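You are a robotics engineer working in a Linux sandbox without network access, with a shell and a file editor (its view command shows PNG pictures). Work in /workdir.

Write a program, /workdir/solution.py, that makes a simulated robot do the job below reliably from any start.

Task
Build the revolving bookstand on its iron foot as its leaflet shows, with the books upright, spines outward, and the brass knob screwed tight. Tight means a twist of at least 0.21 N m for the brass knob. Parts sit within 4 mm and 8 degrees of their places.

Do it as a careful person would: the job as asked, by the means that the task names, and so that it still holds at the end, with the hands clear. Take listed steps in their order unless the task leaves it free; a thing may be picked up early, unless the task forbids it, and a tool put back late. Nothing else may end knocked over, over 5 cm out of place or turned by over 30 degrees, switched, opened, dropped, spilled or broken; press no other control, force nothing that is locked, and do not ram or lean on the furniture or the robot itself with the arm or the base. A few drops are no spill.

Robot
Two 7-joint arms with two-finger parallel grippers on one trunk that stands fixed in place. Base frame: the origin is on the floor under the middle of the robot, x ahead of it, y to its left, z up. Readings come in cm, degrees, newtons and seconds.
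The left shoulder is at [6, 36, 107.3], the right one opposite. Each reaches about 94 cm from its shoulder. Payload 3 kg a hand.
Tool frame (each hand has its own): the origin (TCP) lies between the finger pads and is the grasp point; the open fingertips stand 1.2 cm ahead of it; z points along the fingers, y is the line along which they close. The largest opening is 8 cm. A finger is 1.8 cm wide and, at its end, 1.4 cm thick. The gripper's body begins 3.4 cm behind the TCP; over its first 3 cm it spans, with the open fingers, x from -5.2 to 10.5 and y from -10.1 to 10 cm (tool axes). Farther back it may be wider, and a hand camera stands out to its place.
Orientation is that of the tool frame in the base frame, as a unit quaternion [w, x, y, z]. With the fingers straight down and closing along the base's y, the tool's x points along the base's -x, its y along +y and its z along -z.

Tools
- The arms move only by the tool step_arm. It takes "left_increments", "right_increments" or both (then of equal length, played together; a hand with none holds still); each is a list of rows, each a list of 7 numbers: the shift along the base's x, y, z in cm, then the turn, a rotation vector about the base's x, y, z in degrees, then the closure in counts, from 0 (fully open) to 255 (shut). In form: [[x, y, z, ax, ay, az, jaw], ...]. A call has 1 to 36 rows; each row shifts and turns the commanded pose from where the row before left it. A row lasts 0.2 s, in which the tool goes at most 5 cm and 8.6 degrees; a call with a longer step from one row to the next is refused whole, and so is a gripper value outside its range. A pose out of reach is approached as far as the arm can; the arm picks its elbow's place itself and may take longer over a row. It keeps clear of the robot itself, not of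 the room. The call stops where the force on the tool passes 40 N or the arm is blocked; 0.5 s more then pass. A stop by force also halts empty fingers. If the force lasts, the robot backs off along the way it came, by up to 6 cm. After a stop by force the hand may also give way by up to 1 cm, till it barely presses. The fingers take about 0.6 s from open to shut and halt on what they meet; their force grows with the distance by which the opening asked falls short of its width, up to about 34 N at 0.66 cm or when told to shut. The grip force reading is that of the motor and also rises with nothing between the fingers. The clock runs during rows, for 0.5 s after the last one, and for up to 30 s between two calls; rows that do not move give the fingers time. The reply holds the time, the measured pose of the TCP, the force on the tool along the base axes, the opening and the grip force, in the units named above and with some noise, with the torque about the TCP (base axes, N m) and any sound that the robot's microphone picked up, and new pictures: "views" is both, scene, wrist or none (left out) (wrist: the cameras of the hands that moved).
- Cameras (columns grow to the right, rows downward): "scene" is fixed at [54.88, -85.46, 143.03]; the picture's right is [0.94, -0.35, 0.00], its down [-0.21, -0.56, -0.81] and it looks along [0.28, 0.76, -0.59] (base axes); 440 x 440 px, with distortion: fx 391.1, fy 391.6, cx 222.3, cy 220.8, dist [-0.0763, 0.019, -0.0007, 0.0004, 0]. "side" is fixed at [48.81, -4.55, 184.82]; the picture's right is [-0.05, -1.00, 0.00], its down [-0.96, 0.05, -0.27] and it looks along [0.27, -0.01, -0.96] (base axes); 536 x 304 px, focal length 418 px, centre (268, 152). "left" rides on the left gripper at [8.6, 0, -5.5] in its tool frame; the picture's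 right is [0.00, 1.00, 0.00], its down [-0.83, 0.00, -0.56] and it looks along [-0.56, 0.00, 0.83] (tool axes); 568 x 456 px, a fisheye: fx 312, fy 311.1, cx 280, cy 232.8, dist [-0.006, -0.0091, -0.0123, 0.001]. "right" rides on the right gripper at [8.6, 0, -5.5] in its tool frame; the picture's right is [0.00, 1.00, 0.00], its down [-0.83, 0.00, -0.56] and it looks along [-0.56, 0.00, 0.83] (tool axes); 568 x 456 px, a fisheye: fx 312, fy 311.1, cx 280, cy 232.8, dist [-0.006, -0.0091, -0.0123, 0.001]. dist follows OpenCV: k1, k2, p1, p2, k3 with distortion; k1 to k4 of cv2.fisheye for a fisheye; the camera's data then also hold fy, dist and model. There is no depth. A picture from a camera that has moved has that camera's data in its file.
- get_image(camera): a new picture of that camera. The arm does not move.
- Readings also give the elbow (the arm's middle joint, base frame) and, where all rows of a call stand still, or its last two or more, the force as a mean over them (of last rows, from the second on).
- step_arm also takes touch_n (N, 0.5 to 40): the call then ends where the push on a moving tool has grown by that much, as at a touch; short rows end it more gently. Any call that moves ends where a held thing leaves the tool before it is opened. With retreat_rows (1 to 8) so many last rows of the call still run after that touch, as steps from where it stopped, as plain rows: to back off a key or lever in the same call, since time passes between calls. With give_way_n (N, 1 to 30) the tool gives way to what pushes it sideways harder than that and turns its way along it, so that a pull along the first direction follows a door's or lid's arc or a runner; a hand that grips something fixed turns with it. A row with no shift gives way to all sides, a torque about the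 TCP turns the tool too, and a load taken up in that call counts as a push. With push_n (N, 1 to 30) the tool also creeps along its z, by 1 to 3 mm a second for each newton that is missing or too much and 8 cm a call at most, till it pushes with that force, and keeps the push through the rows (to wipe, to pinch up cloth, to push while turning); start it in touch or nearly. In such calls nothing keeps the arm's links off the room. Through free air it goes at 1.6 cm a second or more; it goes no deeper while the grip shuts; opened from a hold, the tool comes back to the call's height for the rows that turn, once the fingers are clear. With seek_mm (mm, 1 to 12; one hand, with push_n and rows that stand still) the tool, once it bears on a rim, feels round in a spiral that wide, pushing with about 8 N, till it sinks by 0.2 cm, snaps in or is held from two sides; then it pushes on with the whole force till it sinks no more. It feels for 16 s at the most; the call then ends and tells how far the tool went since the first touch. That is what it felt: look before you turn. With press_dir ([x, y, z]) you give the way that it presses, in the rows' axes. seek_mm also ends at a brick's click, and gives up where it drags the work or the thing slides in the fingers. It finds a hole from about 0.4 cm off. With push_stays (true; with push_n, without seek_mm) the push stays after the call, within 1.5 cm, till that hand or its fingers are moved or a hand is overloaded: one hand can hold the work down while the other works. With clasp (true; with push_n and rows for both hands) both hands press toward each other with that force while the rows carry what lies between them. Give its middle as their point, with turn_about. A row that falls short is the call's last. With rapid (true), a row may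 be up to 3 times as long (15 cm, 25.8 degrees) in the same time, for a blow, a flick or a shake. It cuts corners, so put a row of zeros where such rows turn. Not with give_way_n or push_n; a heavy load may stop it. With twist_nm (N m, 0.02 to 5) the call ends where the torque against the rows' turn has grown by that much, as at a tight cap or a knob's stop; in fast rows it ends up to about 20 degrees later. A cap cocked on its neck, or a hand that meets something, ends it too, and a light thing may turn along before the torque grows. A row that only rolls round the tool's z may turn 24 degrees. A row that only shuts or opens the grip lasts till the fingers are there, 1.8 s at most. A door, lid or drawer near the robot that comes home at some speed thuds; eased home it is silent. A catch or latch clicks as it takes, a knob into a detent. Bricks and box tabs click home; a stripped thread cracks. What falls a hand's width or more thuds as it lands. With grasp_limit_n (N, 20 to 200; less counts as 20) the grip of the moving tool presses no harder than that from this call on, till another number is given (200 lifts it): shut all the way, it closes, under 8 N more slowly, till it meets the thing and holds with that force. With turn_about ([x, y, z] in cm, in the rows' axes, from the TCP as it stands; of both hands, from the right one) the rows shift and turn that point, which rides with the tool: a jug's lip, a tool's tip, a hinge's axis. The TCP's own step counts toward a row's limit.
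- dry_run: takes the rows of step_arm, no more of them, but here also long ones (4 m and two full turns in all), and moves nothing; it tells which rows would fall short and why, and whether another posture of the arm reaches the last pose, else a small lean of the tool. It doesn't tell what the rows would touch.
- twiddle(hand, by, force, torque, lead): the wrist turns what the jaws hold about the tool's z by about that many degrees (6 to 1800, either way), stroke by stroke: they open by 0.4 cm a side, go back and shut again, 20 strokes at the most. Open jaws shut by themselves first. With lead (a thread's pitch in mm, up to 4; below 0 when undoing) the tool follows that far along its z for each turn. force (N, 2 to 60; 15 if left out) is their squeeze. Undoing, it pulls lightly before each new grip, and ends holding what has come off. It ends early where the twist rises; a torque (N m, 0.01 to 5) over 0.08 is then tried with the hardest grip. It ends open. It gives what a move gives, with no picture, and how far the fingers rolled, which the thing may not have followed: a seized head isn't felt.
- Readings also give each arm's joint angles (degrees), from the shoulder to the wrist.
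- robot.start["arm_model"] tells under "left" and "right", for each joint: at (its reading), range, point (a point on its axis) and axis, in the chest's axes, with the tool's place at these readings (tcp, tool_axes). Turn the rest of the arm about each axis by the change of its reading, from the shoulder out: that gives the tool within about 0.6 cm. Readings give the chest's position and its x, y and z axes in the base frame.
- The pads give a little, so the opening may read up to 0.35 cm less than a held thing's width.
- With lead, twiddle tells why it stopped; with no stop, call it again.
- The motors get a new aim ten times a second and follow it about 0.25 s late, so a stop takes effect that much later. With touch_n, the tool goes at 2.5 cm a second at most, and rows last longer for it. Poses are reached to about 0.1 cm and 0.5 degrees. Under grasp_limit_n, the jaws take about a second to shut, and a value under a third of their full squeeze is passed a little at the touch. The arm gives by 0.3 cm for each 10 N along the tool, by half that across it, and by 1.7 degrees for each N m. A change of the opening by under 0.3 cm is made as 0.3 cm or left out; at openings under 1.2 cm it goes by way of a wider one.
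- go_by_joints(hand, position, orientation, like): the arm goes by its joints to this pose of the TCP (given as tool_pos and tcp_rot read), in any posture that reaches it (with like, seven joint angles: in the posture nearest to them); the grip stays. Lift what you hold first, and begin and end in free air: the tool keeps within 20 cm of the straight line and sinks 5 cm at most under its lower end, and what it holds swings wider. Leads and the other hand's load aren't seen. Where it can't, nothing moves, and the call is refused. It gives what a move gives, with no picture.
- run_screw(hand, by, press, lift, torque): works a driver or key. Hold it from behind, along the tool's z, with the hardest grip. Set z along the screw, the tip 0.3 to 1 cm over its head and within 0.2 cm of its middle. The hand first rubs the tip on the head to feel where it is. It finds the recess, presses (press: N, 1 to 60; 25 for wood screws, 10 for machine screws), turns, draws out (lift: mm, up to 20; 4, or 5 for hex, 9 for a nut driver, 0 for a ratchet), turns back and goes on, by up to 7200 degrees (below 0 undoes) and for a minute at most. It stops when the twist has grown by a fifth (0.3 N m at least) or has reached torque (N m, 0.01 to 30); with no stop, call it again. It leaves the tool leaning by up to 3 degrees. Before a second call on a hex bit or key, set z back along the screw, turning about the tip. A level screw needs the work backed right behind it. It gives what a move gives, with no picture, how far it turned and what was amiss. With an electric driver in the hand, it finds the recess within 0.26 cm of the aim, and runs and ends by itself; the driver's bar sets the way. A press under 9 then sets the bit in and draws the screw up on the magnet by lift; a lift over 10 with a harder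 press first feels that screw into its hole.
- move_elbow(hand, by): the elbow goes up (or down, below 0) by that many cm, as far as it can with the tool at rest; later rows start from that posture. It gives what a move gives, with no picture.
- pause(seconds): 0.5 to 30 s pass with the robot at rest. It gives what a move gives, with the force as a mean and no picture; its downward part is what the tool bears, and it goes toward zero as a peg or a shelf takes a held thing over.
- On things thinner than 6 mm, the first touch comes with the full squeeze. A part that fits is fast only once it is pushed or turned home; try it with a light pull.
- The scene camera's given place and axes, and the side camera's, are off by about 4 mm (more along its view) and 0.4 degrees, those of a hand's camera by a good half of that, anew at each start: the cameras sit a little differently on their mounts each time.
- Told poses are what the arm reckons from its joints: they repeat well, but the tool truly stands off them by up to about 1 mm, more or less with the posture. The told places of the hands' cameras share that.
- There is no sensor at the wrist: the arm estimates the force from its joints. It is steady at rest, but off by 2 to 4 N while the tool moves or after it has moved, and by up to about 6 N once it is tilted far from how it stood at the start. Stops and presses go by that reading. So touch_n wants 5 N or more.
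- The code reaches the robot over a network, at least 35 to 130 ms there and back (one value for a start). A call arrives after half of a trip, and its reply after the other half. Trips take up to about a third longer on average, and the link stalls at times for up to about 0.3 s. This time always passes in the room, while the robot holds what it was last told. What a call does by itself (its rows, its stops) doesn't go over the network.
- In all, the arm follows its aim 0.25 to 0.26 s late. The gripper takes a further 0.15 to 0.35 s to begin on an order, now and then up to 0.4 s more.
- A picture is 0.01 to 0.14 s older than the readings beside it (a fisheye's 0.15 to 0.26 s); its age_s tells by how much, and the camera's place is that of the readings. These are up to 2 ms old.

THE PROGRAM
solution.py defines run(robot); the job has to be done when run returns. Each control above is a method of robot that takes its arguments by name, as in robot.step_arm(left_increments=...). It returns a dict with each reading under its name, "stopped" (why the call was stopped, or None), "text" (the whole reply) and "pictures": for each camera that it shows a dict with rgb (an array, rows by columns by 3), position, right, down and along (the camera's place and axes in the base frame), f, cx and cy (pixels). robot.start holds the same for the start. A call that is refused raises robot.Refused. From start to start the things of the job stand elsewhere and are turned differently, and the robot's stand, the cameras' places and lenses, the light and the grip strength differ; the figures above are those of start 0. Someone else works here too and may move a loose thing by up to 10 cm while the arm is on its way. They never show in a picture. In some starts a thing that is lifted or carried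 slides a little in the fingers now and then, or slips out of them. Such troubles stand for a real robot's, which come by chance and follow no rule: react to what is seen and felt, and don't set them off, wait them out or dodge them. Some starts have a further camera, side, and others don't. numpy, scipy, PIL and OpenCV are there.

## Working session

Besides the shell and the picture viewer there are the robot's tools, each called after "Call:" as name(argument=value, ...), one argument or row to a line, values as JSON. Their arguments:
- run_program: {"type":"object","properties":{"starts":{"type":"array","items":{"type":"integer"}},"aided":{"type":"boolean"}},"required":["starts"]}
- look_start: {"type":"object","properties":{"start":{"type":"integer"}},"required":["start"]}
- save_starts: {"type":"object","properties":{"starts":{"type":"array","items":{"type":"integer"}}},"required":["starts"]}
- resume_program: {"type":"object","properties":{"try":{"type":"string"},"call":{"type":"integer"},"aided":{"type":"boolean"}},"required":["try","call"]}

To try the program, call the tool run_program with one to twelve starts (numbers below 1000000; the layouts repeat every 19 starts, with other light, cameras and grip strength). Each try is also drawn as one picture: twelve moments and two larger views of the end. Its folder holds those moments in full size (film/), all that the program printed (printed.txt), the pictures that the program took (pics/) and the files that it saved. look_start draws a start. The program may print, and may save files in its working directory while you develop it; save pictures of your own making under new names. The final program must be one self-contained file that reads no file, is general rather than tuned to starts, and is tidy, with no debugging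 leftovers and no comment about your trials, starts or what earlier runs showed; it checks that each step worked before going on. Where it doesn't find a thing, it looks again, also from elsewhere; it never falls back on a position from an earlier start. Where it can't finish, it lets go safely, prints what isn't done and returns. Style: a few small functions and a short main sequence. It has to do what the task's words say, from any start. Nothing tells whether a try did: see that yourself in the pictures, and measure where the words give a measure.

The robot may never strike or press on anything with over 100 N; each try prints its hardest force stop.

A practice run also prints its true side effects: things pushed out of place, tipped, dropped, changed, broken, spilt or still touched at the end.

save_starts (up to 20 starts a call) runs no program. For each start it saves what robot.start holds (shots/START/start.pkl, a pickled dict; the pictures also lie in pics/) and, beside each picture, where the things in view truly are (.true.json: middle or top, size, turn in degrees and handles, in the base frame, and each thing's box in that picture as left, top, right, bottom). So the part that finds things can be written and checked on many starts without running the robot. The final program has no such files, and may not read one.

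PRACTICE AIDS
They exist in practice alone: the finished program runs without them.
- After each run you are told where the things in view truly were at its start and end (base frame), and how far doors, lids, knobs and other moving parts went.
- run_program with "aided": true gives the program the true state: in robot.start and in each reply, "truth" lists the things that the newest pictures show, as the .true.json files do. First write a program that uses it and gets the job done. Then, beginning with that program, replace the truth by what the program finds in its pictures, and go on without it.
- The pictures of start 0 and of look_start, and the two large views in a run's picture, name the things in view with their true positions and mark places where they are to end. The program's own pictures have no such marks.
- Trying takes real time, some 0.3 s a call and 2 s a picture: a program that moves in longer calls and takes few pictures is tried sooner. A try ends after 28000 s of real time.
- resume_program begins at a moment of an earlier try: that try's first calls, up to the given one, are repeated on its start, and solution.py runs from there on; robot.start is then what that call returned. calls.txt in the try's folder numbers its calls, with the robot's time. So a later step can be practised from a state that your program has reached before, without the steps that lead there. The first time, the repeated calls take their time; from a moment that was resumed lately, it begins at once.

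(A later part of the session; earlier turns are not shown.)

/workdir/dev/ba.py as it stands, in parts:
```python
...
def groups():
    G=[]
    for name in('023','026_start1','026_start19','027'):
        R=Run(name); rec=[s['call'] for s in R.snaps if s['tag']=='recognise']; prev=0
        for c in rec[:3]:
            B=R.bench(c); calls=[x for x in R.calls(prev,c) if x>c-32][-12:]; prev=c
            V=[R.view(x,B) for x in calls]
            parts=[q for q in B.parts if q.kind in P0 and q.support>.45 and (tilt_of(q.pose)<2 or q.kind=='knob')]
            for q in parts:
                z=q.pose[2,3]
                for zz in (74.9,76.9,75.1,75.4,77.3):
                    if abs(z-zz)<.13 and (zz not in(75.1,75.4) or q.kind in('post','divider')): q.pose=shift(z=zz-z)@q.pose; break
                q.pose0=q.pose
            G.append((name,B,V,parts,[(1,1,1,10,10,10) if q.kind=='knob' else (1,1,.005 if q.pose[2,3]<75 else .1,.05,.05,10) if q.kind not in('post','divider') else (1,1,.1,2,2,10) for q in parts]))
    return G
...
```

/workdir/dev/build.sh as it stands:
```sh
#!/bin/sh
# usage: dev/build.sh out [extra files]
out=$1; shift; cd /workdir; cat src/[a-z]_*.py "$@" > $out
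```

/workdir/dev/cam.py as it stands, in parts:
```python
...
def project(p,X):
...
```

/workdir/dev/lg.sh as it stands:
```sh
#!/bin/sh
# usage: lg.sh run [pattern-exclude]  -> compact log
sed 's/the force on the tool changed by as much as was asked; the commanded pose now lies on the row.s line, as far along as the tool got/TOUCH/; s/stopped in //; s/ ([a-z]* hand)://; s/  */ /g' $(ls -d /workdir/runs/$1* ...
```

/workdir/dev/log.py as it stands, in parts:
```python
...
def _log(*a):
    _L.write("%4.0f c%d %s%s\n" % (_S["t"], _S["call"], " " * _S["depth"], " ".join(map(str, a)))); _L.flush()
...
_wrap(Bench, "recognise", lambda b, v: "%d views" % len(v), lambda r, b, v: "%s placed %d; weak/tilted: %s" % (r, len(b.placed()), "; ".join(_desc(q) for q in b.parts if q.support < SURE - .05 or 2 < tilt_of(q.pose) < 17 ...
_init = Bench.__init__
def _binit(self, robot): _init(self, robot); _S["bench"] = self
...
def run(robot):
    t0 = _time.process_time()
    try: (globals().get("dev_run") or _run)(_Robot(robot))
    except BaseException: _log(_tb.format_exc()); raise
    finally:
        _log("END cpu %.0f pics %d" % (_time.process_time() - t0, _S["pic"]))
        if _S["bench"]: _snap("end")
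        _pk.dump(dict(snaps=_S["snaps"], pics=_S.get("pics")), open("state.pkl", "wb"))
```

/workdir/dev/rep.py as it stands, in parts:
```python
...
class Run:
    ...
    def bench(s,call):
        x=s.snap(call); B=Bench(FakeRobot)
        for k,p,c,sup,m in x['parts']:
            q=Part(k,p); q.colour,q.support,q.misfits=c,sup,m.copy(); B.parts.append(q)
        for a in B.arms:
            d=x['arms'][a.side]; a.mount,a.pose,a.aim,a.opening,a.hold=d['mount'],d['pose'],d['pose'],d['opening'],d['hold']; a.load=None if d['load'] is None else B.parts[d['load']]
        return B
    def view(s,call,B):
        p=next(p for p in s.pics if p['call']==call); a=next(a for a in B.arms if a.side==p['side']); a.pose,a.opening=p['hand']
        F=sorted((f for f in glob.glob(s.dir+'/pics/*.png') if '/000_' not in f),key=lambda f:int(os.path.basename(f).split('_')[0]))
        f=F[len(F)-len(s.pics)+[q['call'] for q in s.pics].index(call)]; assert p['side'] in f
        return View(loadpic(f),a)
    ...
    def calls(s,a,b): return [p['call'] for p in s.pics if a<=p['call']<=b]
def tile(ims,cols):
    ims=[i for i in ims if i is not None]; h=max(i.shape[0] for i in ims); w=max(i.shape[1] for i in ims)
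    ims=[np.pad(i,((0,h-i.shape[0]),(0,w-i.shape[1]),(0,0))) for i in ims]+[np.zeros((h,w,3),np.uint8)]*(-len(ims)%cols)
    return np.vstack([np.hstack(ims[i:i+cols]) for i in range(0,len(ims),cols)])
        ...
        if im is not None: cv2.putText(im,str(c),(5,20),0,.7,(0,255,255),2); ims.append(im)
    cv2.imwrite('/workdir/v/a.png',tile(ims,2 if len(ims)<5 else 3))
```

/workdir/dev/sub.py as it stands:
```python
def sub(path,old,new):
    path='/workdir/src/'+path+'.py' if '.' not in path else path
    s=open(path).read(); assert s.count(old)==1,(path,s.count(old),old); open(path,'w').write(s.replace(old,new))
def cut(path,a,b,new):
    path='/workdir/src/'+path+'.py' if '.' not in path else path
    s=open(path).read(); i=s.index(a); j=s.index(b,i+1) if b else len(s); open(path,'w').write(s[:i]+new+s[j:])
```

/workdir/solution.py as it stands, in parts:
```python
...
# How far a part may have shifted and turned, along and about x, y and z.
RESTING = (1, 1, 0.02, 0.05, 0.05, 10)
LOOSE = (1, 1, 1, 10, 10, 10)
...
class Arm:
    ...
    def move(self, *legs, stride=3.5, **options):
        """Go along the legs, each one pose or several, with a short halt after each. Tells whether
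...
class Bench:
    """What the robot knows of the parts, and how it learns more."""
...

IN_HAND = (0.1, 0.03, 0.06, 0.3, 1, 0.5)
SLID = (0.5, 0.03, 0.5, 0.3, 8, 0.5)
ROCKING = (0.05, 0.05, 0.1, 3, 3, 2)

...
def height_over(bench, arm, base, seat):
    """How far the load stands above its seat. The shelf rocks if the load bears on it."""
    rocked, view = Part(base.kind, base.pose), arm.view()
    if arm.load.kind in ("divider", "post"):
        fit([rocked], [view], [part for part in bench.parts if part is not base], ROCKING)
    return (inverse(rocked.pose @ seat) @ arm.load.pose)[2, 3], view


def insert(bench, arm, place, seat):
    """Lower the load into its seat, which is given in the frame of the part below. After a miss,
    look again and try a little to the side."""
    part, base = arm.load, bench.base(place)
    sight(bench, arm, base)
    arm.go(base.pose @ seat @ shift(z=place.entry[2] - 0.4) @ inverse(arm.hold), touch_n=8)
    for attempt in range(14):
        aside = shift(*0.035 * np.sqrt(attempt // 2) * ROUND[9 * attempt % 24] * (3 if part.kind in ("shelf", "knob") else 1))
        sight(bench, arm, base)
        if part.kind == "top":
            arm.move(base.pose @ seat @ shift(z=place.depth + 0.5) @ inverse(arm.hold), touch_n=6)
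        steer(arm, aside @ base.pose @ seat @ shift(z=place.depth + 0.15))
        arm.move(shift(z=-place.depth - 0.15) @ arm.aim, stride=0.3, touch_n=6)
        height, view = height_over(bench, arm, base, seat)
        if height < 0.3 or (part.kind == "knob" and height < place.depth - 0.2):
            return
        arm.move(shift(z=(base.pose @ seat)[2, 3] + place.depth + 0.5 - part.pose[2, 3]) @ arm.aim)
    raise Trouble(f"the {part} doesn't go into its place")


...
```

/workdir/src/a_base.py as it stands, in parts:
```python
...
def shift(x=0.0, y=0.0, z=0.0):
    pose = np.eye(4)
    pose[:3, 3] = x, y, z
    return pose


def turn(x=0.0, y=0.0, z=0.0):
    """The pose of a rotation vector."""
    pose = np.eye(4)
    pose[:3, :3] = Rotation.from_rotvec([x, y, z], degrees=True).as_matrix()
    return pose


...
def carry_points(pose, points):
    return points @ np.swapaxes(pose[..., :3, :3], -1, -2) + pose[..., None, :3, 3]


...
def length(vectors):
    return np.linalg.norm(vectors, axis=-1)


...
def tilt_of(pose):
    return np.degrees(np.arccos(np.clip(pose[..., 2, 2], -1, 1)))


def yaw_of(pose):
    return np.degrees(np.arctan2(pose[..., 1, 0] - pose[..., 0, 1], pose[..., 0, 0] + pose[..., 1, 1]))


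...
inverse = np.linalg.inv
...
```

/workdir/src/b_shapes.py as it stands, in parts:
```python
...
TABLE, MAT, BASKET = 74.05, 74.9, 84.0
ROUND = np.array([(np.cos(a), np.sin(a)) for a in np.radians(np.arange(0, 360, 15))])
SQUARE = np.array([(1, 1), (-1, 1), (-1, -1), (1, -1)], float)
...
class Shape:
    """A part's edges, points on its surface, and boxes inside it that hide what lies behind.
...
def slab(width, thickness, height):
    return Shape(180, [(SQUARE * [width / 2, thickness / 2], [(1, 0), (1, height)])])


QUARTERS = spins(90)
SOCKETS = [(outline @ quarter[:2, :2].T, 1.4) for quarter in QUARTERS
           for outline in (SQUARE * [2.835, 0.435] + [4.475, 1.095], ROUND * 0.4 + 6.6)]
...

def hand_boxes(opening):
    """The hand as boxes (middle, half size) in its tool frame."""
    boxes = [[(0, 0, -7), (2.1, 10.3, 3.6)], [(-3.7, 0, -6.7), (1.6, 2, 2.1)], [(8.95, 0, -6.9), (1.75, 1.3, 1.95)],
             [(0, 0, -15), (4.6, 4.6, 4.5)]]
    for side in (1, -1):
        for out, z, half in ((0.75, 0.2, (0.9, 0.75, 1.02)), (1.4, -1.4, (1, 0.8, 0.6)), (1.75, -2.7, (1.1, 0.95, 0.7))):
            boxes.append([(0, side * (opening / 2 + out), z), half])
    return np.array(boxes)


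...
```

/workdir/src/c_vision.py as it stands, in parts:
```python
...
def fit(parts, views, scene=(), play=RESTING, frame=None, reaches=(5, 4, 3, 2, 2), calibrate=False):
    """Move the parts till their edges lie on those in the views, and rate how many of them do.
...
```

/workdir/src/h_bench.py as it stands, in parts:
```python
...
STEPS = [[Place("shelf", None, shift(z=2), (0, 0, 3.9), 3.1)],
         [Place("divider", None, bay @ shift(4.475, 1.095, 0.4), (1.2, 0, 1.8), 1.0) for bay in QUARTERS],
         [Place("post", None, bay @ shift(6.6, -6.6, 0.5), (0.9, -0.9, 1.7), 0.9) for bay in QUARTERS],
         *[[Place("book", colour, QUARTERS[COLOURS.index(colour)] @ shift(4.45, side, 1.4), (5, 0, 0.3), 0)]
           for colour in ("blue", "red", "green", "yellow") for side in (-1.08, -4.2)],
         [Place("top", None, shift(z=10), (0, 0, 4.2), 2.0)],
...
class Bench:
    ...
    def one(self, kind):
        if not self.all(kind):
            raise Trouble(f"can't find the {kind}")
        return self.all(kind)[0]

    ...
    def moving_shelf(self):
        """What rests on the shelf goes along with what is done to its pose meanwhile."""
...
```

```bash
cd /workdir/dev && cat > _a.py <<'E'
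from rep import *
R=Run('026_start19'); ims=[]
def crop(v,P,half,k=None,size=420):
    c=v.project(np.array([P]))[0]; k=size/2/half; A=np.array([[k,0,size/2-k*c[0]],[0,k,size/2-k*c[1]]])
    return cv2.warpAffine((255*(v.rgb[:,:,::-1]/255.)**.7).astype(np.uint8),A,(size,size),flags=cv2.INTER_CUBIC),A
cs=R.calls(30,70); print(cs,[(s['tag'],s['call']) for s in R.snaps if 30<s['call']<70])
for c,kind,off,half in ((177,'shelf',(0,0,11.5),70),(cs[0],'foot',(0,0,2),110),(cs[1],'foot',(0,0,2),110),(cs[2],'shelf',(0,0,11.5),70),(177,'tip',0,45),(179,'tip',0,30),(182,'tip',0,30),(267,'tip',0,30)):
    B=R.bench(c); v=R.view(c,B)
    P=v.arm.load.pose[:3,3] if kind=='tip' else carry_points(B.one(kind).pose,np.array([off]))[0]
    im,A=crop(v,P,half); cv2.putText(im,str(c),(5,20),0,.7,(0,255,255),2); ims.append(im)
cv2.imwrite('/workdir/v/a.png',tile(ims,4))
E
python3 _a.py
```

```text
[31, 35, 39, 42, 44, 50, 53, 57, 61, 64, 66, 70] [('confirm', 31), ('confirm', 35), ('pick', 37), ('look_at_load', 39), ('look_at_load', 42), ('sight', 42), ('look_at_load', 44), ('sight', 44), ('steer', 48), ('height_over', 50), ('confirm', 53), ('confirm', 57), ('pick', 59), ('look_at_load', 61), ('look_at_load', 64), ('sight', 64), ('look_at_load', 66), ('sight', 66), ('steer', 68)]
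```

View /workdir/v/a.png

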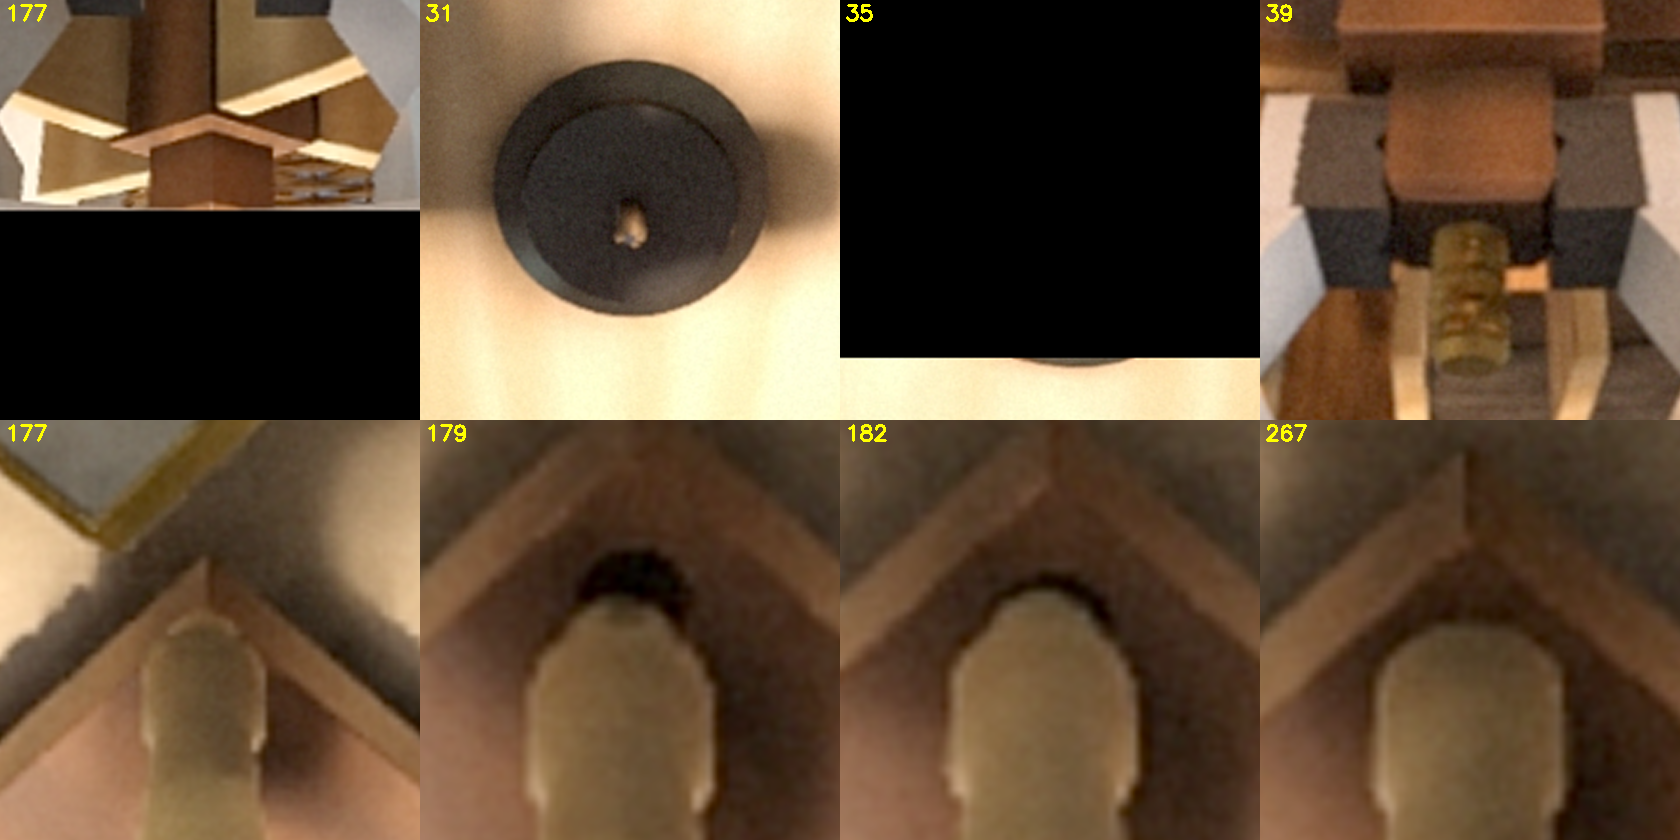

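```bash
cd /workdir/dev && python3 - <<'E'
from sub import *
cut('b_shapes','SOCKETS = ','\n\n\ndef hand_boxes','''SOCKETS = [(outline @ quarter[:2, :2].T, 1.38) for quarter in QUARTERS
           for outline in (SQUARE * [2.85, 0.44] + [4.5, 1.1], ROUND * 0.41 + 6.6)]
SHAPES = {
    "table": Shape(180, [(SQUARE, [(1, -1), (1, 0)])], [(SQUARE * [21, 48.5], 0)]),
    "mat": slab(32.8, 81.9, MAT - TABLE),
    "divider rack": slab(16.9, 7.6, 1.25),
    "post rack": slab(16.9, 4, 1.33),
    "shelf": Shape(90, [(SQUARE, [(7.48, 0), (7.48, 1.38), (1.48, 1.38), (1.48, 10), (0.88, 10), (0.88, 11.75), (0.74, 12)]),
                        (ROUND, [(0.38, 12), (0.38, 13.35)])], SOCKETS),
    "top": Shape(90, [(SQUARE, [(7.48, 0), (7.48, 0.78), (1.98, 0.78), (1.98, 2.16)])], [(SQUARE * 0.95, 2.16)]),
    "foot": Shape(0, [(ROUND, [(6.18, 0), (6.18, 0.5), (4.53, 1.75), (4.53, 2), (0.58, 2), (0.58, 4.85), (0.4, 5.08)])]),
    "stand": Shape(0, [(ROUND, [(9, 2), (9, 12.8)])]),
    "book": slab(5.45, 2.95, 7.6),
    "divider": slab(5.55, 0.78, 9.46),
    "post": Shape(0, [(ROUND, [(0.3, 0), (0.39, 0.1), (0.39, 0.9), (0.64, 0.9), (0.64, 1.8), (0.51, 2.1), (0.62, 4.6),
                               (0.52, 8.15), (0.64, 8.45), (0.64, 9.4)])]),
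    "knob": Shape(0, [(ROUND, [(1.49, 0), (1.49, 1.4), (0.65, 1.69), (0.58, 2.16), (0.85, 2.74), (0.71, 3.1), (0.16, 3.56)])]),
}''')
E
cat > _a.py <<'E'
from rep import *
for name,a,b in (('026_start19',172,273),('026_start19',314,418),('026_start1',0,2000)):
  R=Run(name); hold=None; n=0
  for s in R.snaps:
    if not a<=s['call']<=b: continue
    ld=[(k,d) for k,d in s['arms'].items() if d['load'] is not None and s['parts'][d['load']][0]=='post']
    if not ld: continue
    if s['tag']=='pick':
        hold=ld[0][1]['hold']; z0=(ld[0][1]['pose']@hold)[2,3]; hold=inverse(ld[0][1]['pose'])@shift(z=75.4-z0)@ld[0][1]['pose']@hold; print(name,s['call'],'pick z %.2f'%z0); n=0
    if s['tag'] not in('sight','height_over') or hold is None: continue
    B=R.bench(s['call']); v=R.view(s['call'],B); arm=v.arm; q=arm.load; q.pose=arm.pose@hold
    for _ in range(2): fit([q],[v],B.parts,(.1,.03,.005,.3,1,.5),arm.pose)
    hold=inverse(arm.pose)@q.pose; sh=B.one('shelf')
    with B.moving_shelf():
        sh.pose=shift(*sh.pose[:2,3],76.9)@turn(z=yaw_of(sh.pose))
    for _ in range(2): fit([sh],[v],B.parts,(1,1,.003,.02,.02,10) if s['tag']=='sight' else (.1,.1,.1,3,3,2))
    if s['tag']=='sight': prev=(sh.pose,sh.support); continue
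    n+=1
    if n>5 and s['call'] not in(267,): continue
    def rel(p): return min((carry_points(inverse(p@pl.pose),q.pose[None,:3,3])[0] for pl in STEPS[2]),key=lambda r:length(r[:2]))
    def tool(r,p):
        pl=min(STEPS[2],key=lambda pl:length(carry_points(inverse(p@pl.pose),q.pose[None,:3,3])[0][:2])); return arm.pose[:3,:3].T@(p@pl.pose)[:3,:3]@r*[1,1,-1]
    print(s['call'],'hold',hold[:3,3],'s%.2f'%q.support,'vs hover',tool(rel(prev[0]),prev[0]),'vs rocked',tool(rel(sh.pose),sh.pose),'tilt %.1f s%.2f'%(tilt_of(sh.pose),sh.support))
E
OMP_NUM_THREADS=1 python3 _a.py
```

```text
026_start19 172 pick z 75.39
182 hold [0.13 0.01 9.01] s0.67 vs hover [-0.1  -0.04  0.9 ] vs rocked [-0.01 -0.07  0.94] tilt 0.0 s0.78
190 hold [0.21 0.05 9.01] s0.68 vs hover [-0.19 -0.02  0.91] vs rocked [-0.17 -0.03  0.97] tilt 0.1 s0.79
197 hold [0.17 0.02 9.01] s0.65 vs hover [-0.2  -0.08  0.93] vs rocked [-0.11 -0.09  0.97] tilt 0.3 s0.78
203 hold [ 0.38 -0.01  9.  ] s0.67 vs hover [-0.19 -0.05  0.87] vs rocked [-0.14 -0.05  0.97] tilt 0.8 s0.79
208 hold [ 0.45 -0.    9.  ] s0.69 vs hover [-0.16 -0.03  0.85] vs rocked [-0.12 -0.04  0.96] tilt 0.9 s0.80
267 hold [0.84 0.04 8.95] s0.70 vs hover [-0.03 -0.01 -0.1 ] vs rocked [-0.01  0.01 -0.04] tilt 0.1 s0.72
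026_start19 314 pick z 75.38
324 hold [0.08 0.06 8.91] s0.74 vs hover [-0.27 -0.    0.78] vs rocked [-0.26 -0.    0.98] tilt 1.5 s0.73
332 hold [0.07 0.06 8.91] s0.68 vs hover [-0.32 -0.08  0.68] vs rocked [-0.26 -0.03  0.95] tilt 2.3 s0.70
337 hold [0.1  0.04 8.91] s0.70 vs hover [-0.28 -0.07  0.72] vs rocked [-0.26 -0.07  0.95] tilt 1.8 s0.71
345 hold [ 0.27 -0.03  8.9 ] s0.70 vs hover [-0.3  -0.01  0.75] vs rocked [-0.34  0.    0.95] tilt 2.0 s0.72
350 hold [ 0.34 -0.01  8.9 ] s0.73 vs hover [-0.2  -0.    0.68] vs rocked [-0.17 -0.03  0.99] tilt 2.9 s0.71
026_start1 216 pick z 75.41
026_start1 256 pick z 75.40
269 hold [0.02 0.04 9.05] s0.67 vs hover [-0.29 -0.05  0.88] vs rocked [-0.18 -0.06  0.93] tilt 0.8 s0.73
277 hold [0.05 0.07 9.04] s0.65 vs hover [-0.18  0.1   0.86] vs rocked [-0.18  0.06  0.93] tilt 0.9 s0.74
285 hold [0.   0.05 9.04] s0.68 vs hover [-0.2  0.1  0.9] vs rocked [-0.15  0.05  0.96] tilt 0.5 s0.75
293 hold [0.1  0.02 9.04] s0.67 vs hover [-0.22  0.07  0.8 ] vs rocked [-0.17  0.04  0.94] tilt 1.4 s0.74
300 hold [0.23 0.03 9.03] s0.72 vs hover [-0.03  0.02  0.02] vs rocked [ 0.   -0.    0.06] tilt 0.4 s0.71
026_start1 309 pick z 74.90
319 hold [0.39 0.05 8.49] s0.50 vs hover [ 0.03 -0.12  1.37] vs rocked [0.06 0.07 1.43] tilt 0.5 s0.72
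327 hold [0.47 0.07 8.48] s0.52 vs hover [ 0.03 -0.11  1.37] vs rocked [ 0.06 -0.13  1.43] tilt 0.7 s0.72
334 hold [0.56 0.08 8.48] s0.55 vs hover [ 0.19 -0.01  1.2 ] vs rocked [ 0.25 -0.01  1.3 ] tilt 0.3 s0.73
342 hold [0.61 0.09 8.47] s0.50 vs hover [-0.01  0.01  1.34] vs rocked [ 0.04 -0.02  1.41] tilt 0.7 s0.67
350 hold [0.74 0.08 8.46] s0.55 vs hover [ 0.03 -0.02  1.33] vs rocked [ 0.03 -0.02  1.46] tilt 0.6 s0.73
026_start1 463 pick z 75.40
474 hold [0.08 0.07 8.94] s0.68 vs hover [-0.24 -0.06  0.93] vs rocked [-0.18 -0.06  0.99] tilt 0.6 s0.67
481 hold [0.09 0.07 8.94] s0.66 vs hover [-0.28 -0.04  0.81] vs rocked [-0.26 -0.02  1.  ] tilt 1.4 s0.66
486 hold [0.2  0.08 8.94] s0.70 vs hover [-0.26  0.01  0.83] vs rocked [-0.26 -0.05  1.02] tilt 1.5 s0.63
494 hold [0.24 0.07 8.93] s0.68 vs hover [-0.24 -0.05  0.81] vs rocked [-0.24 -0.07  1.03] tilt 2.0 s0.64
502 hold [0.22 0.08 8.93] s0.69 vs hover [-0.3   0.04  0.8 ] vs rocked [-0.25  0.01  0.98] tilt 1.5 s0.69
026_start1 835 pick z 75.42
847 hold [2.4  0.1  8.73] s0.73 vs hover [ 0.   -0.02  0.03] vs rocked [-0.01 -0.    0.05] tilt 0.2 s0.80
026_start1 926 pick z 74.79
936 hold [-0.19  0.02  8.63] s0.48 vs hover [0.32 0.1  1.35] vs rocked [ 0.35 -0.05  1.37] tilt 1.1 s0.73
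944 hold [-0.17  0.04  8.63] s0.57 vs hover [0.16 0.11 1.3 ] vs rocked [ 0.21 -0.03  1.5 ] tilt 1.8 s0.70
952 hold [-0.05  0.02  8.63] s0.60 vs hover [0.15 0.01 1.29] vs rocked [ 0.19 -0.04  1.51] tilt 2.3 s0.67
959 hold [0.07 0.02 8.63] s0.59 vs hover [0.12 0.03 1.21] vs rocked [ 0.13 -0.03  1.47] tilt 2.8 s0.67
967 hold [0.18 0.05 8.63] s0.61 vs hover [ 0.07 -0.    1.17] vs rocked [ 0.09 -0.02  1.49] tilt 3.0 s0.66
026_start1 1232 pick z 75.52
026_start1 1316 pick z 75.47
1326 hold [3.53 0.05 8.32] s0.69 vs hover [-0.22 -0.02 -0.05] vs rocked [-0.16 -0.02 -0.07] tilt 0.2 s0.74
026_start1 1337 pick z 75.63
026_start1 1354 pick z 75.52
026_start1 1370 pick z 75.51
1381 hold [3.72 0.03 8.15] s0.68 vs hover [-0.39  0.06  0.67] vs rocked [-0.42 -0.02  0.7 ] tilt 0.2 s0.76
1386 hold [3.84 0.02 8.11] s0.70 vs hover [-0.35  0.04  0.63] vs rocked [-0.32  0.    0.68] tilt 0.2 s0.78
1394 hold [3.79 0.03 8.11] s0.70 vs hover [-0.52  0.1   0.72] vs rocked [-0.54  0.06  0.79] tilt 0.7 s0.76
1402 hold [3.92 0.03 8.05] s0.79 vs hover [0.06 0.04 0.06] vs rocked [ 0.06 -0.01  0.05] tilt 0.2 s0.76
```

```bash
cd /workdir && W=230 sh dev/lg.sh 026_start1/ 2>/dev/null | head -0; sed 's/  */ /g' keep/026_start1/log.txt | grep -E "follow|!!|-> recognise|left the tool|heard|reach" | cut -c1-250 | sed -n 8,75p
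```

```text
 252 c143 follow left divider PLACE cost 2.2 [84.23 28.27 75.08 y88.8 t0.0] -> [77.95 -2.40 77.19 y89.1 t0.2]
 284 c163 follow left divider SPIN -75 cost 24.9 [88.51 28.17 75.09 y87.7 t0.0] -> [70.75 14.25 74.90 y-150.0 t0.0]
 313 c174 follow left divider ASIDE cost 19.2 [88.51 28.17 75.09 y87.7 t0.0] -> [70.75 14.25 74.90 y-150.0 t0.0]
 348 c190 follow right divider PLACE cost 3.0 [70.75 14.23 74.88 y-149.8 t0.0] -> [81.13 -10.96 77.24 y-75.8 t0.4]
 382 c210 follow right post PLACE cost 0.0 [74.64 -43.22 75.40 y87.0 t0.0] -> [70.87 -2.06 77.26 y-46.1 t0.3]
 398 c219 * r 31 row 20 (right hand): the held thing left the tool [69.66, -20.96, 86.14] F [0.1, 0.3, -0.5] o 0.0
 398 c219 !! follow the post slipped out of the fingers
 452 c250 -> recognise True placed 5; weak/tilted: 
 452 c250 follow right post PLACE cost 1.0 [83.19 -43.31 75.40 y92.8 t0.0] -> [70.92 -2.20 77.31 y119.0 t0.2]
 512 c303 follow right post PLACE cost 0.0 [69.83 -26.46 74.89 y-10.2 t0.0] -> [74.14 -14.91 77.41 y-122.3 t0.2]
 619 c422 !! insert the post doesn't go into its place
 681 c457 -> recognise True placed 5; weak/tilted: post [88.60 33.30 76.49 y-0.8 t90.0] s0.42/92 ; post [88.52 25.81 75.29 y6.4 t2.2] s0.32/86 
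 681 c457 follow right post PLACE cost 0.9 [78.90 -43.26 75.39 y79.5 t0.0] -> [74.30 -14.98 77.33 y59.6 t0.1]
 795 c572 !! insert the post doesn't go into its place
 857 c608 -> recognise True placed 3; weak/tilted: divider [83.09 -4.77 77.25 y11.1 t0.3] s0.41/151 T[-0.03 0.23 -0.1 ]; divider [80.88 -11.07 77.25 y-76.0 t2.8] s0.36/251 T[ 0.2 0.01 -0.1 ]; divider [88.49 32.77 78.64 y179.2 t88.5] s0.51/63 ; post [
 857 c608 follow left divider PLACE cost 9.5 [88.49 32.77 78.64 y179.2 t88.5] -> [76.88 -2.88 77.23 y-75.8 t0.1]
 900 c611 !! pick the left hand didn't get through (out of reach)
 963 c643 -> recognise True placed 3; weak/tilted: post [78.51 -43.42 75.77 y2.4 t86.0] s0.48/82 T[-0.22 0.09 -0.56]; divider [88.18 32.79 78.93 y179.0 t84.4] s0.41/149 ; post [98.61 -40.09 74.79 y-0.5 t23.7] s0.40/74 ; divider [80.80 -11.06 77.30 y-
 963 c643 follow right divider ASIDE cost 5.0 [83.07 -4.87 77.82 y12.2 t0.5] -> [70.75 14.25 74.90 y0.0 t0.0]
 996 c659 follow left divider SPIN 75 cost 9.4 [70.83 14.24 74.89 y-0.1 t0.0] -> [77.96 -2.48 77.25 y-90.7 t0.1]
1017 c669 follow right divider PLACE cost 5.5 [70.83 14.24 74.89 y-0.1 t0.0] -> [74.48 -7.93 77.20 y-0.2 t0.1]
1068 c726 !! insert the stand isn't where it was
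1134 c762 -> recognise True placed 2; weak/tilted: post [78.52 -43.32 75.77 y2.5 t85.9] s0.50/82 T[-0.2 0.19 -0.56]; post [98.56 -40.12 74.79 y0.6 t23.7] s0.44/51 ; divider [79.21 -11.53 77.63 y-103.7 t1.9] s0.37/258 T[-0.06 -0.04 0.28]; post [80.01 
1134 c762 follow right divider ASIDE cost 8.6 [79.21 -11.53 77.63 y-103.7 t1.9] -> [74.00 8.50 74.90 y150.0 t0.0]
1183 c771 !! follow the right hand didn't get through (out of reach)
1247 c807 -> recognise True placed 4; weak/tilted: post [98.62 -40.12 74.79 y1.8 t23.7] s0.46/46 ; post [78.61 -43.44 75.76 y1.6 t85.9] s0.45/93 T[-0.17 0.07 -0.57]; post [88.55 33.39 76.49 y-1.0 t90.0] s0.47/94 
1247 c807 follow right divider PLACE cost 5.7 [70.85 14.13 74.84 y0.4 t0.1] -> [74.48 -7.13 77.25 y-13.4 t0.2]
1290 c829 follow right post PLACE cost 2.0 [87.51 -43.38 75.41 y90.5 t0.0] -> [71.27 -11.92 77.34 y76.9 t0.2]
1316 c850 follow right post PLACE cost 10.7 [78.61 -43.44 75.76 y1.6 t85.9] -> [84.04 -14.86 77.34 y167.0 t0.2]
1326 c852 !! pick the right hand didn't get through (out of reach)
1378 c883 -> recognise True placed 6; weak/tilted: post [78.47 -43.29 75.76 y2.6 t85.9] s0.51/84 T[-0.23 0.22 -0.57]; post [98.36 -40.08 74.94 y6.9 t28.8] s0.49/87 ; divider [79.37 -2.70 77.25 y76.7 t3.5] s0.37/257 T[-0.2 -0.1 -0.11]; post [88.58 33.
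1378 c883 follow right post PLACE cost 12.8 [78.47 -43.29 75.76 y2.6 t85.9] -> [84.03 -14.93 77.35 y167.0 t0.1]
1411 c889 !! pick the fingers missed the post
1463 c920 -> recognise True placed 6; weak/tilted: post [98.26 -40.10 74.95 y5.8 t28.8] s0.45/59 ; divider [78.88 -2.38 77.24 y73.7 t3.4] s0.47/245 T[-0.16 -0. -0.12]; post [68.28 -26.14 74.79 y11.6 t2.5] s0.36/102 T[-0.67 0.12 -0.11]; post [84.31 33
1463 c920 follow right post PLACE cost 3.7 [68.28 -26.14 74.79 y11.6 t2.5] -> [74.15 0.89 77.31 y-88.2 t0.0]
1572 c1031 !! insert the post doesn't go into its place
1636 c1067 -> recognise True placed 6; weak/tilted: post [98.31 -40.15 74.95 y8.1 t28.8] s0.46/79 ; post [66.91 -25.00 75.58 y135.2 t89.7] s0.45/184 T[ 0.12 -0.07 -0.04]; post [83.47 41.74 74.66 y-4.4 t2.5] s0.38/30 
1636 c1067 follow left post PLACE cost 3.7 [83.47 41.74 74.66 y-4.4 t2.5] -> [74.26 0.84 77.33 y91.3 t0.2]
1660 c1071 !! pick the post isn't where it was expected
1713 c1102 -> recognise True placed 6; weak/tilted: post [98.21 -40.04 74.95 y5.9 t28.8] s0.47/72 ; post [66.92 -25.05 75.62 y135.7 t89.7] s0.43/207 T[ 0.11 -0.08 -0. ]; post [84.25 33.41 76.48 y-0.5 t90.0] s0.50/88 
1713 c1102 follow left post ASIDE cost 24.0 [84.25 33.41 76.48 y-0.5 t90.0] -> [82.50 12.05 75.50 y180.0 t90.0]
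1736 c1106 !! pick the post isn't where it was expected
1787 c1135 -> recognise True placed 6; weak/tilted: post [98.32 -40.18 74.95 y6.7 t28.8] s0.52/46 ; post [66.90 -25.06 75.63 y135.5 t89.7] s0.43/186 T[ 0.09 -0.1 0.01]; post [79.99 33.61 76.49 y-0.8 t90.0] s0.35/88 
1787 c1135 follow left post SPIN -45 cost 14.2 [79.99 33.61 76.49 y-0.8 t90.0] -> [81.30 1.91 77.34 y1.3 t0.1]
1820 c1145 follow left post PLACE cost 14.4 [79.99 33.61 76.49 y-0.8 t90.0] -> [81.08 2.06 77.27 y2.1 t0.3]
1841 c1152 !! pick the fingers missed the post
1895 c1183 -> recognise True placed 5; weak/tilted: post [66.94 -25.04 75.64 y135.9 t89.8] s0.46/198 T[ 0.11 -0.07 0.02]; post [98.33 -40.15 74.95 y7.3 t28.8] s0.41/118 ; post [80.00 33.72 76.47 y-0.8 t90.0] s0.38/134 ; post [69.52 -8.50 75.51 y19.2 
1895 c1183 follow right blue book ASIDE cost 6.7 [64.93 -21.61 74.91 y178.4 t0.2] -> [63.75 -19.25 74.90 y30.0 t0.0]
1952 c1198 follow left blue book ASIDE cost 6.6 [63.71 -19.18 74.89 y31.4 t0.0] -> [70.75 14.25 74.90 y30.0 t0.0]
2014 c1215 follow right post SPIN 105 cost 52.1 [69.52 -8.50 75.51 y19.2 t90.0] -> [69.73 -7.43 77.27 y107.1 t0.2]
2043 c1226 follow right post ASIDE cost 42.4 [69.52 -8.50 75.51 y19.2 t90.0] -> [68.45 -19.25 75.50 y-90.0 t90.0]
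2067 c1242 follow right post PLACE cost 10.8 [68.62 -19.29 75.50 y-90.3 t90.0] -> [79.28 -16.43 77.30 y-177.8 t0.4]
2079 c1244 !! pick the right hand didn't get through (out of reach)
2130 c1273 -> recognise True placed 5; weak/tilted: post [98.33 -40.14 74.94 y7.4 t28.8] s0.47/65 ; post [66.88 -24.96 75.64 y135.5 t89.8] s0.46/185 T[ 0.07 -0.1 0.02]; post [68.53 -19.22 75.50 y-89.9 t90.0] s0.37/199 T[ 0.03 -0.02 -0.1 ]; divider [8
2130 c1273 follow right post PLACE cost 14.6 [68.53 -19.22 75.50 y-89.9 t90.0] -> [78.85 2.31 77.37 y61.4 t0.2]
2177 c1278 !! pick the right hand didn't get through (out of reach)
2230 c1309 -> recognise True placed 5; weak/tilted: post [98.42 -40.19 74.94 y6.8 t28.8] s0.49/37 ; post [66.87 -24.96 75.63 y135.6 t89.7] s0.43/231 T[ 0.06 -0.1 0.01]; divider [82.84 -9.54 77.38 y-44.3 t2.5] s0.43/197 T[0.11 0.06 0.03]; post [68.54 
2230 c1309 follow left post PLACE cost 10.7 [68.54 -19.20 75.47 y-89.6 t90.0] -> [69.75 -7.24 77.38 y91.4 t0.1]
2283 c1329 follow right post ASIDE cost 46.2 [66.87 -24.96 75.63 y135.6 t89.7] -> [60.65 -14.43 75.50 y30.0 t90.0]
2343 c1347 follow left post ASIDE cost 27.1 [60.71 -14.56 75.51 y30.2 t90.0] -> [68.00 23.30 75.50 y180.0 t90.0]
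2382 c1364 follow left post PLACE cost 7.5 [67.95 23.40 75.50 y179.6 t90.0] -> [78.98 2.41 77.34 y1.1 t0.0]
2498 c1434 -> recognise True placed 7; weak/tilted: post [98.28 -40.13 74.94 y9.0 t28.8] s0.47/30 ; post [89.26 -56.21 74.61 y80.7 t89.7] s0.36/37 
2566 c1460 -> recognise True placed 7; weak/tilted: post [98.29 -40.09 74.94 y6.3 t28.8] s0.48/56 ; post [88.41 31.78 76.48 y-0.4 t90.0] s0.29/76 
2643 c1488 -> recognise True placed 7; weak/tilted: post [98.28 -40.13 74.94 y7.0 t28.8] s0.50/28 ; post [75.67 33.47 76.47 y-0.4 t90.0] s0.33/109 
2643 c1488 follow left post SPIN 75 cost 30.8 [75.67 33.47 76.47 y-0.4 t90.0] -> [68.00 23.55 75.50 y180.0 t90.0]
2685 c1498 follow left post ASIDE cost 26.6 [75.67 33.47 76.47 y-0.4 t90.0] -> [68.00 23.55 75.50 y180.0 t90.0]
2706 c1505 !! pick the fingers missed the post
2758 c1536 -> recognise True placed 5; weak/tilted: post [98.30 -40.08 74.94 y6.6 t28.8] s0.58/47 ; post [84.33 33.40 76.49 y-1.1 t90.0] s0.48/66 ; post [80.01 34.52 76.49 y-0.7 t90.0] s0.37/96 ; post [88.37 24.09 77.36 y178.4 t78.4] s0.34/65 
```

```bash
cd /workdir/dev && python3 - <<'E'
from sub import *
sub('c_vision','RESTING = (1, 1, 0.02, 0.05, 0.05, 10)','RESTING = (1, 1, 0.003, 0.02, 0.02, 10)')
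sub('i_hands','IN_HAND = (0.1, 0.03, 0.06, 0.3, 1, 0.5)','IN_HAND = (0.1, 0.03, 0.003, 0.3, 1, 0.5)')
sub('i_hands','ROCKING = (0.05, 0.05, 0.1, 3, 3, 2)','ROCKING = (0.1, 0.1, 0.1, 3, 3, 2)')
sub('i_hands','''        arm.move(shift(z=-place.depth - 0.15) @ arm.aim, stride=0.3, touch_n=6)
        height, view = height_over(bench, arm, base, seat)
        if height < 0.3 or (part.kind == "knob" and height < place.depth - 0.2):
            return
''','''        arm.move(shift(z=-place.depth - 0.15) @ arm.aim, stride=0.25, touch_n=6)
        height, view = height_over(bench, arm, base, seat)
        if height < 0.3 or (part.kind == "knob" and height < place.depth - 0.2):
            return
        if part.kind in ("divider", "post") and abs(height - place.depth) > 0.12:
            ray = part.pose[:3, 3] - view.eye
            part.pose = shift(*ray / ray[2] * np.clip(place.depth - height, -0.5, 0.5)) @ part.pose
            arm.hold = inverse(arm.pose) @ part.pose
''')
sub('log.py','''_init = Bench.__init__''','''class _Stop(Exception): pass
_let_go = let_go
def let_go(bench, *a):
    _S["troubles"] = _S.get("troubles", 0) + 1
    if _S["troubles"] > globals().get("_MAX_TROUBLES", 0): raise _Stop()
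    return _let_go(bench, *a)
_init = Bench.__init__''')
sub('log.py','''    except BaseException: _log''','''    except _Stop: _log("STOPPED at trouble")
    except BaseException: _log''')
E
cd /workdir && dev/build.sh solution.py dev/log.py
```

```text
(no output)
```

Call:
run_program(
  starts=[19],
  aided=true,
)

```text
start 19: the program ran to its end; ended at 652 s after 381 calls; force stops 0; side effects: case book red is still touched; picture: runs/028_start19/film.png
truly, at the start (base frame, cm): iron foot middle [74.1, -4.2, 77.4], turned -142.0 degrees; turning shelf middle [81.0, 15.0, 81.6], turned -88.0 degrees; divider panel middle [73.5, 29.5, 79.8], turned -90.0 degrees; divider panel middle [77.8, 29.5, 79.8], turned -90.0 degrees; divider panel middle [82.1, 29.5, 79.8], turned -90.0 degrees; divider panel middle [86.4, 29.5, 79.8], turned -90.0 degrees; corner post middle [73.5, -42.0, 80.1], turned -90.0 degrees; corner post middle [77.8, -42.0, 80.1], turned -90.0 degrees; corner post middle [82.1, -42.0, 80.1], turned -90.0 degrees; corner post middle [86.4, -42.0, 80.1], turned -90.0 degrees; red miniature book middle [60.0, 12.1, 78.7], turned 31.0 degrees; red miniature book middle [60.6, -32.8, 78.7], turned -90.0 degrees; blue miniature book middle [72.4, -23.7, 78.7], turned 62.0 degrees; blue miniature book middle [69.0, 25.9, 78.7], turned -13.0 degrees; yellow miniature book middle [57.6, -6.2, 78.7], turned 137.0 degrees; yellow miniature book middle [70.3, -32.3, 78.7], turned -177.0 degrees
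truly, at the end (base frame, cm): iron foot middle [74.1, -4.2, 77.4], turned -142.0 degrees; turning shelf middle [74.2, -4.2, 83.6], turned 26.0 degrees; divider panel middle [77.7, -1.3, 82.0], turned 26.0 degrees; divider panel middle [70.6, -7.2, 82.0], turned -154.0 degrees; divider panel middle [77.1, -7.7, 82.0], turned -64.0 degrees; divider panel middle [71.2, -0.7, 82.0], turned 116.0 degrees; corner post middle [86.0, -10.4, 75.6], turned -155.0 degrees; corner post middle [59.1, 8.0, 75.5], turned 66.0 degrees; corner post middle [85.3, -20.6, 75.5], turned 94.0 degrees; corner post middle [85.0, 4.3, 75.6], turned -103.0 degrees; red miniature book middle [70.7, 5.1, 82.4], turned -154.0 degrees; red miniature book middle [73.2, 0.1, 82.1], turned -154.0 degrees; blue miniature book middle [68.5, -2.2, 82.1], turned -64.0 degrees; blue miniature book middle [69.9, -5.2, 82.1], turned -64.0 degrees; yellow miniature book middle [57.6, -6.2, 78.7], turned 137.0 degrees; yellow miniature book middle [70.3, -32.3, 78.7], turned -177.0 degrees
the right hand didn't get through (stopped in row 5 (right hand): the force on the tool changed by as much as was asked; the commanded pose now lies on the row's line, as far along as the tool got)
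```

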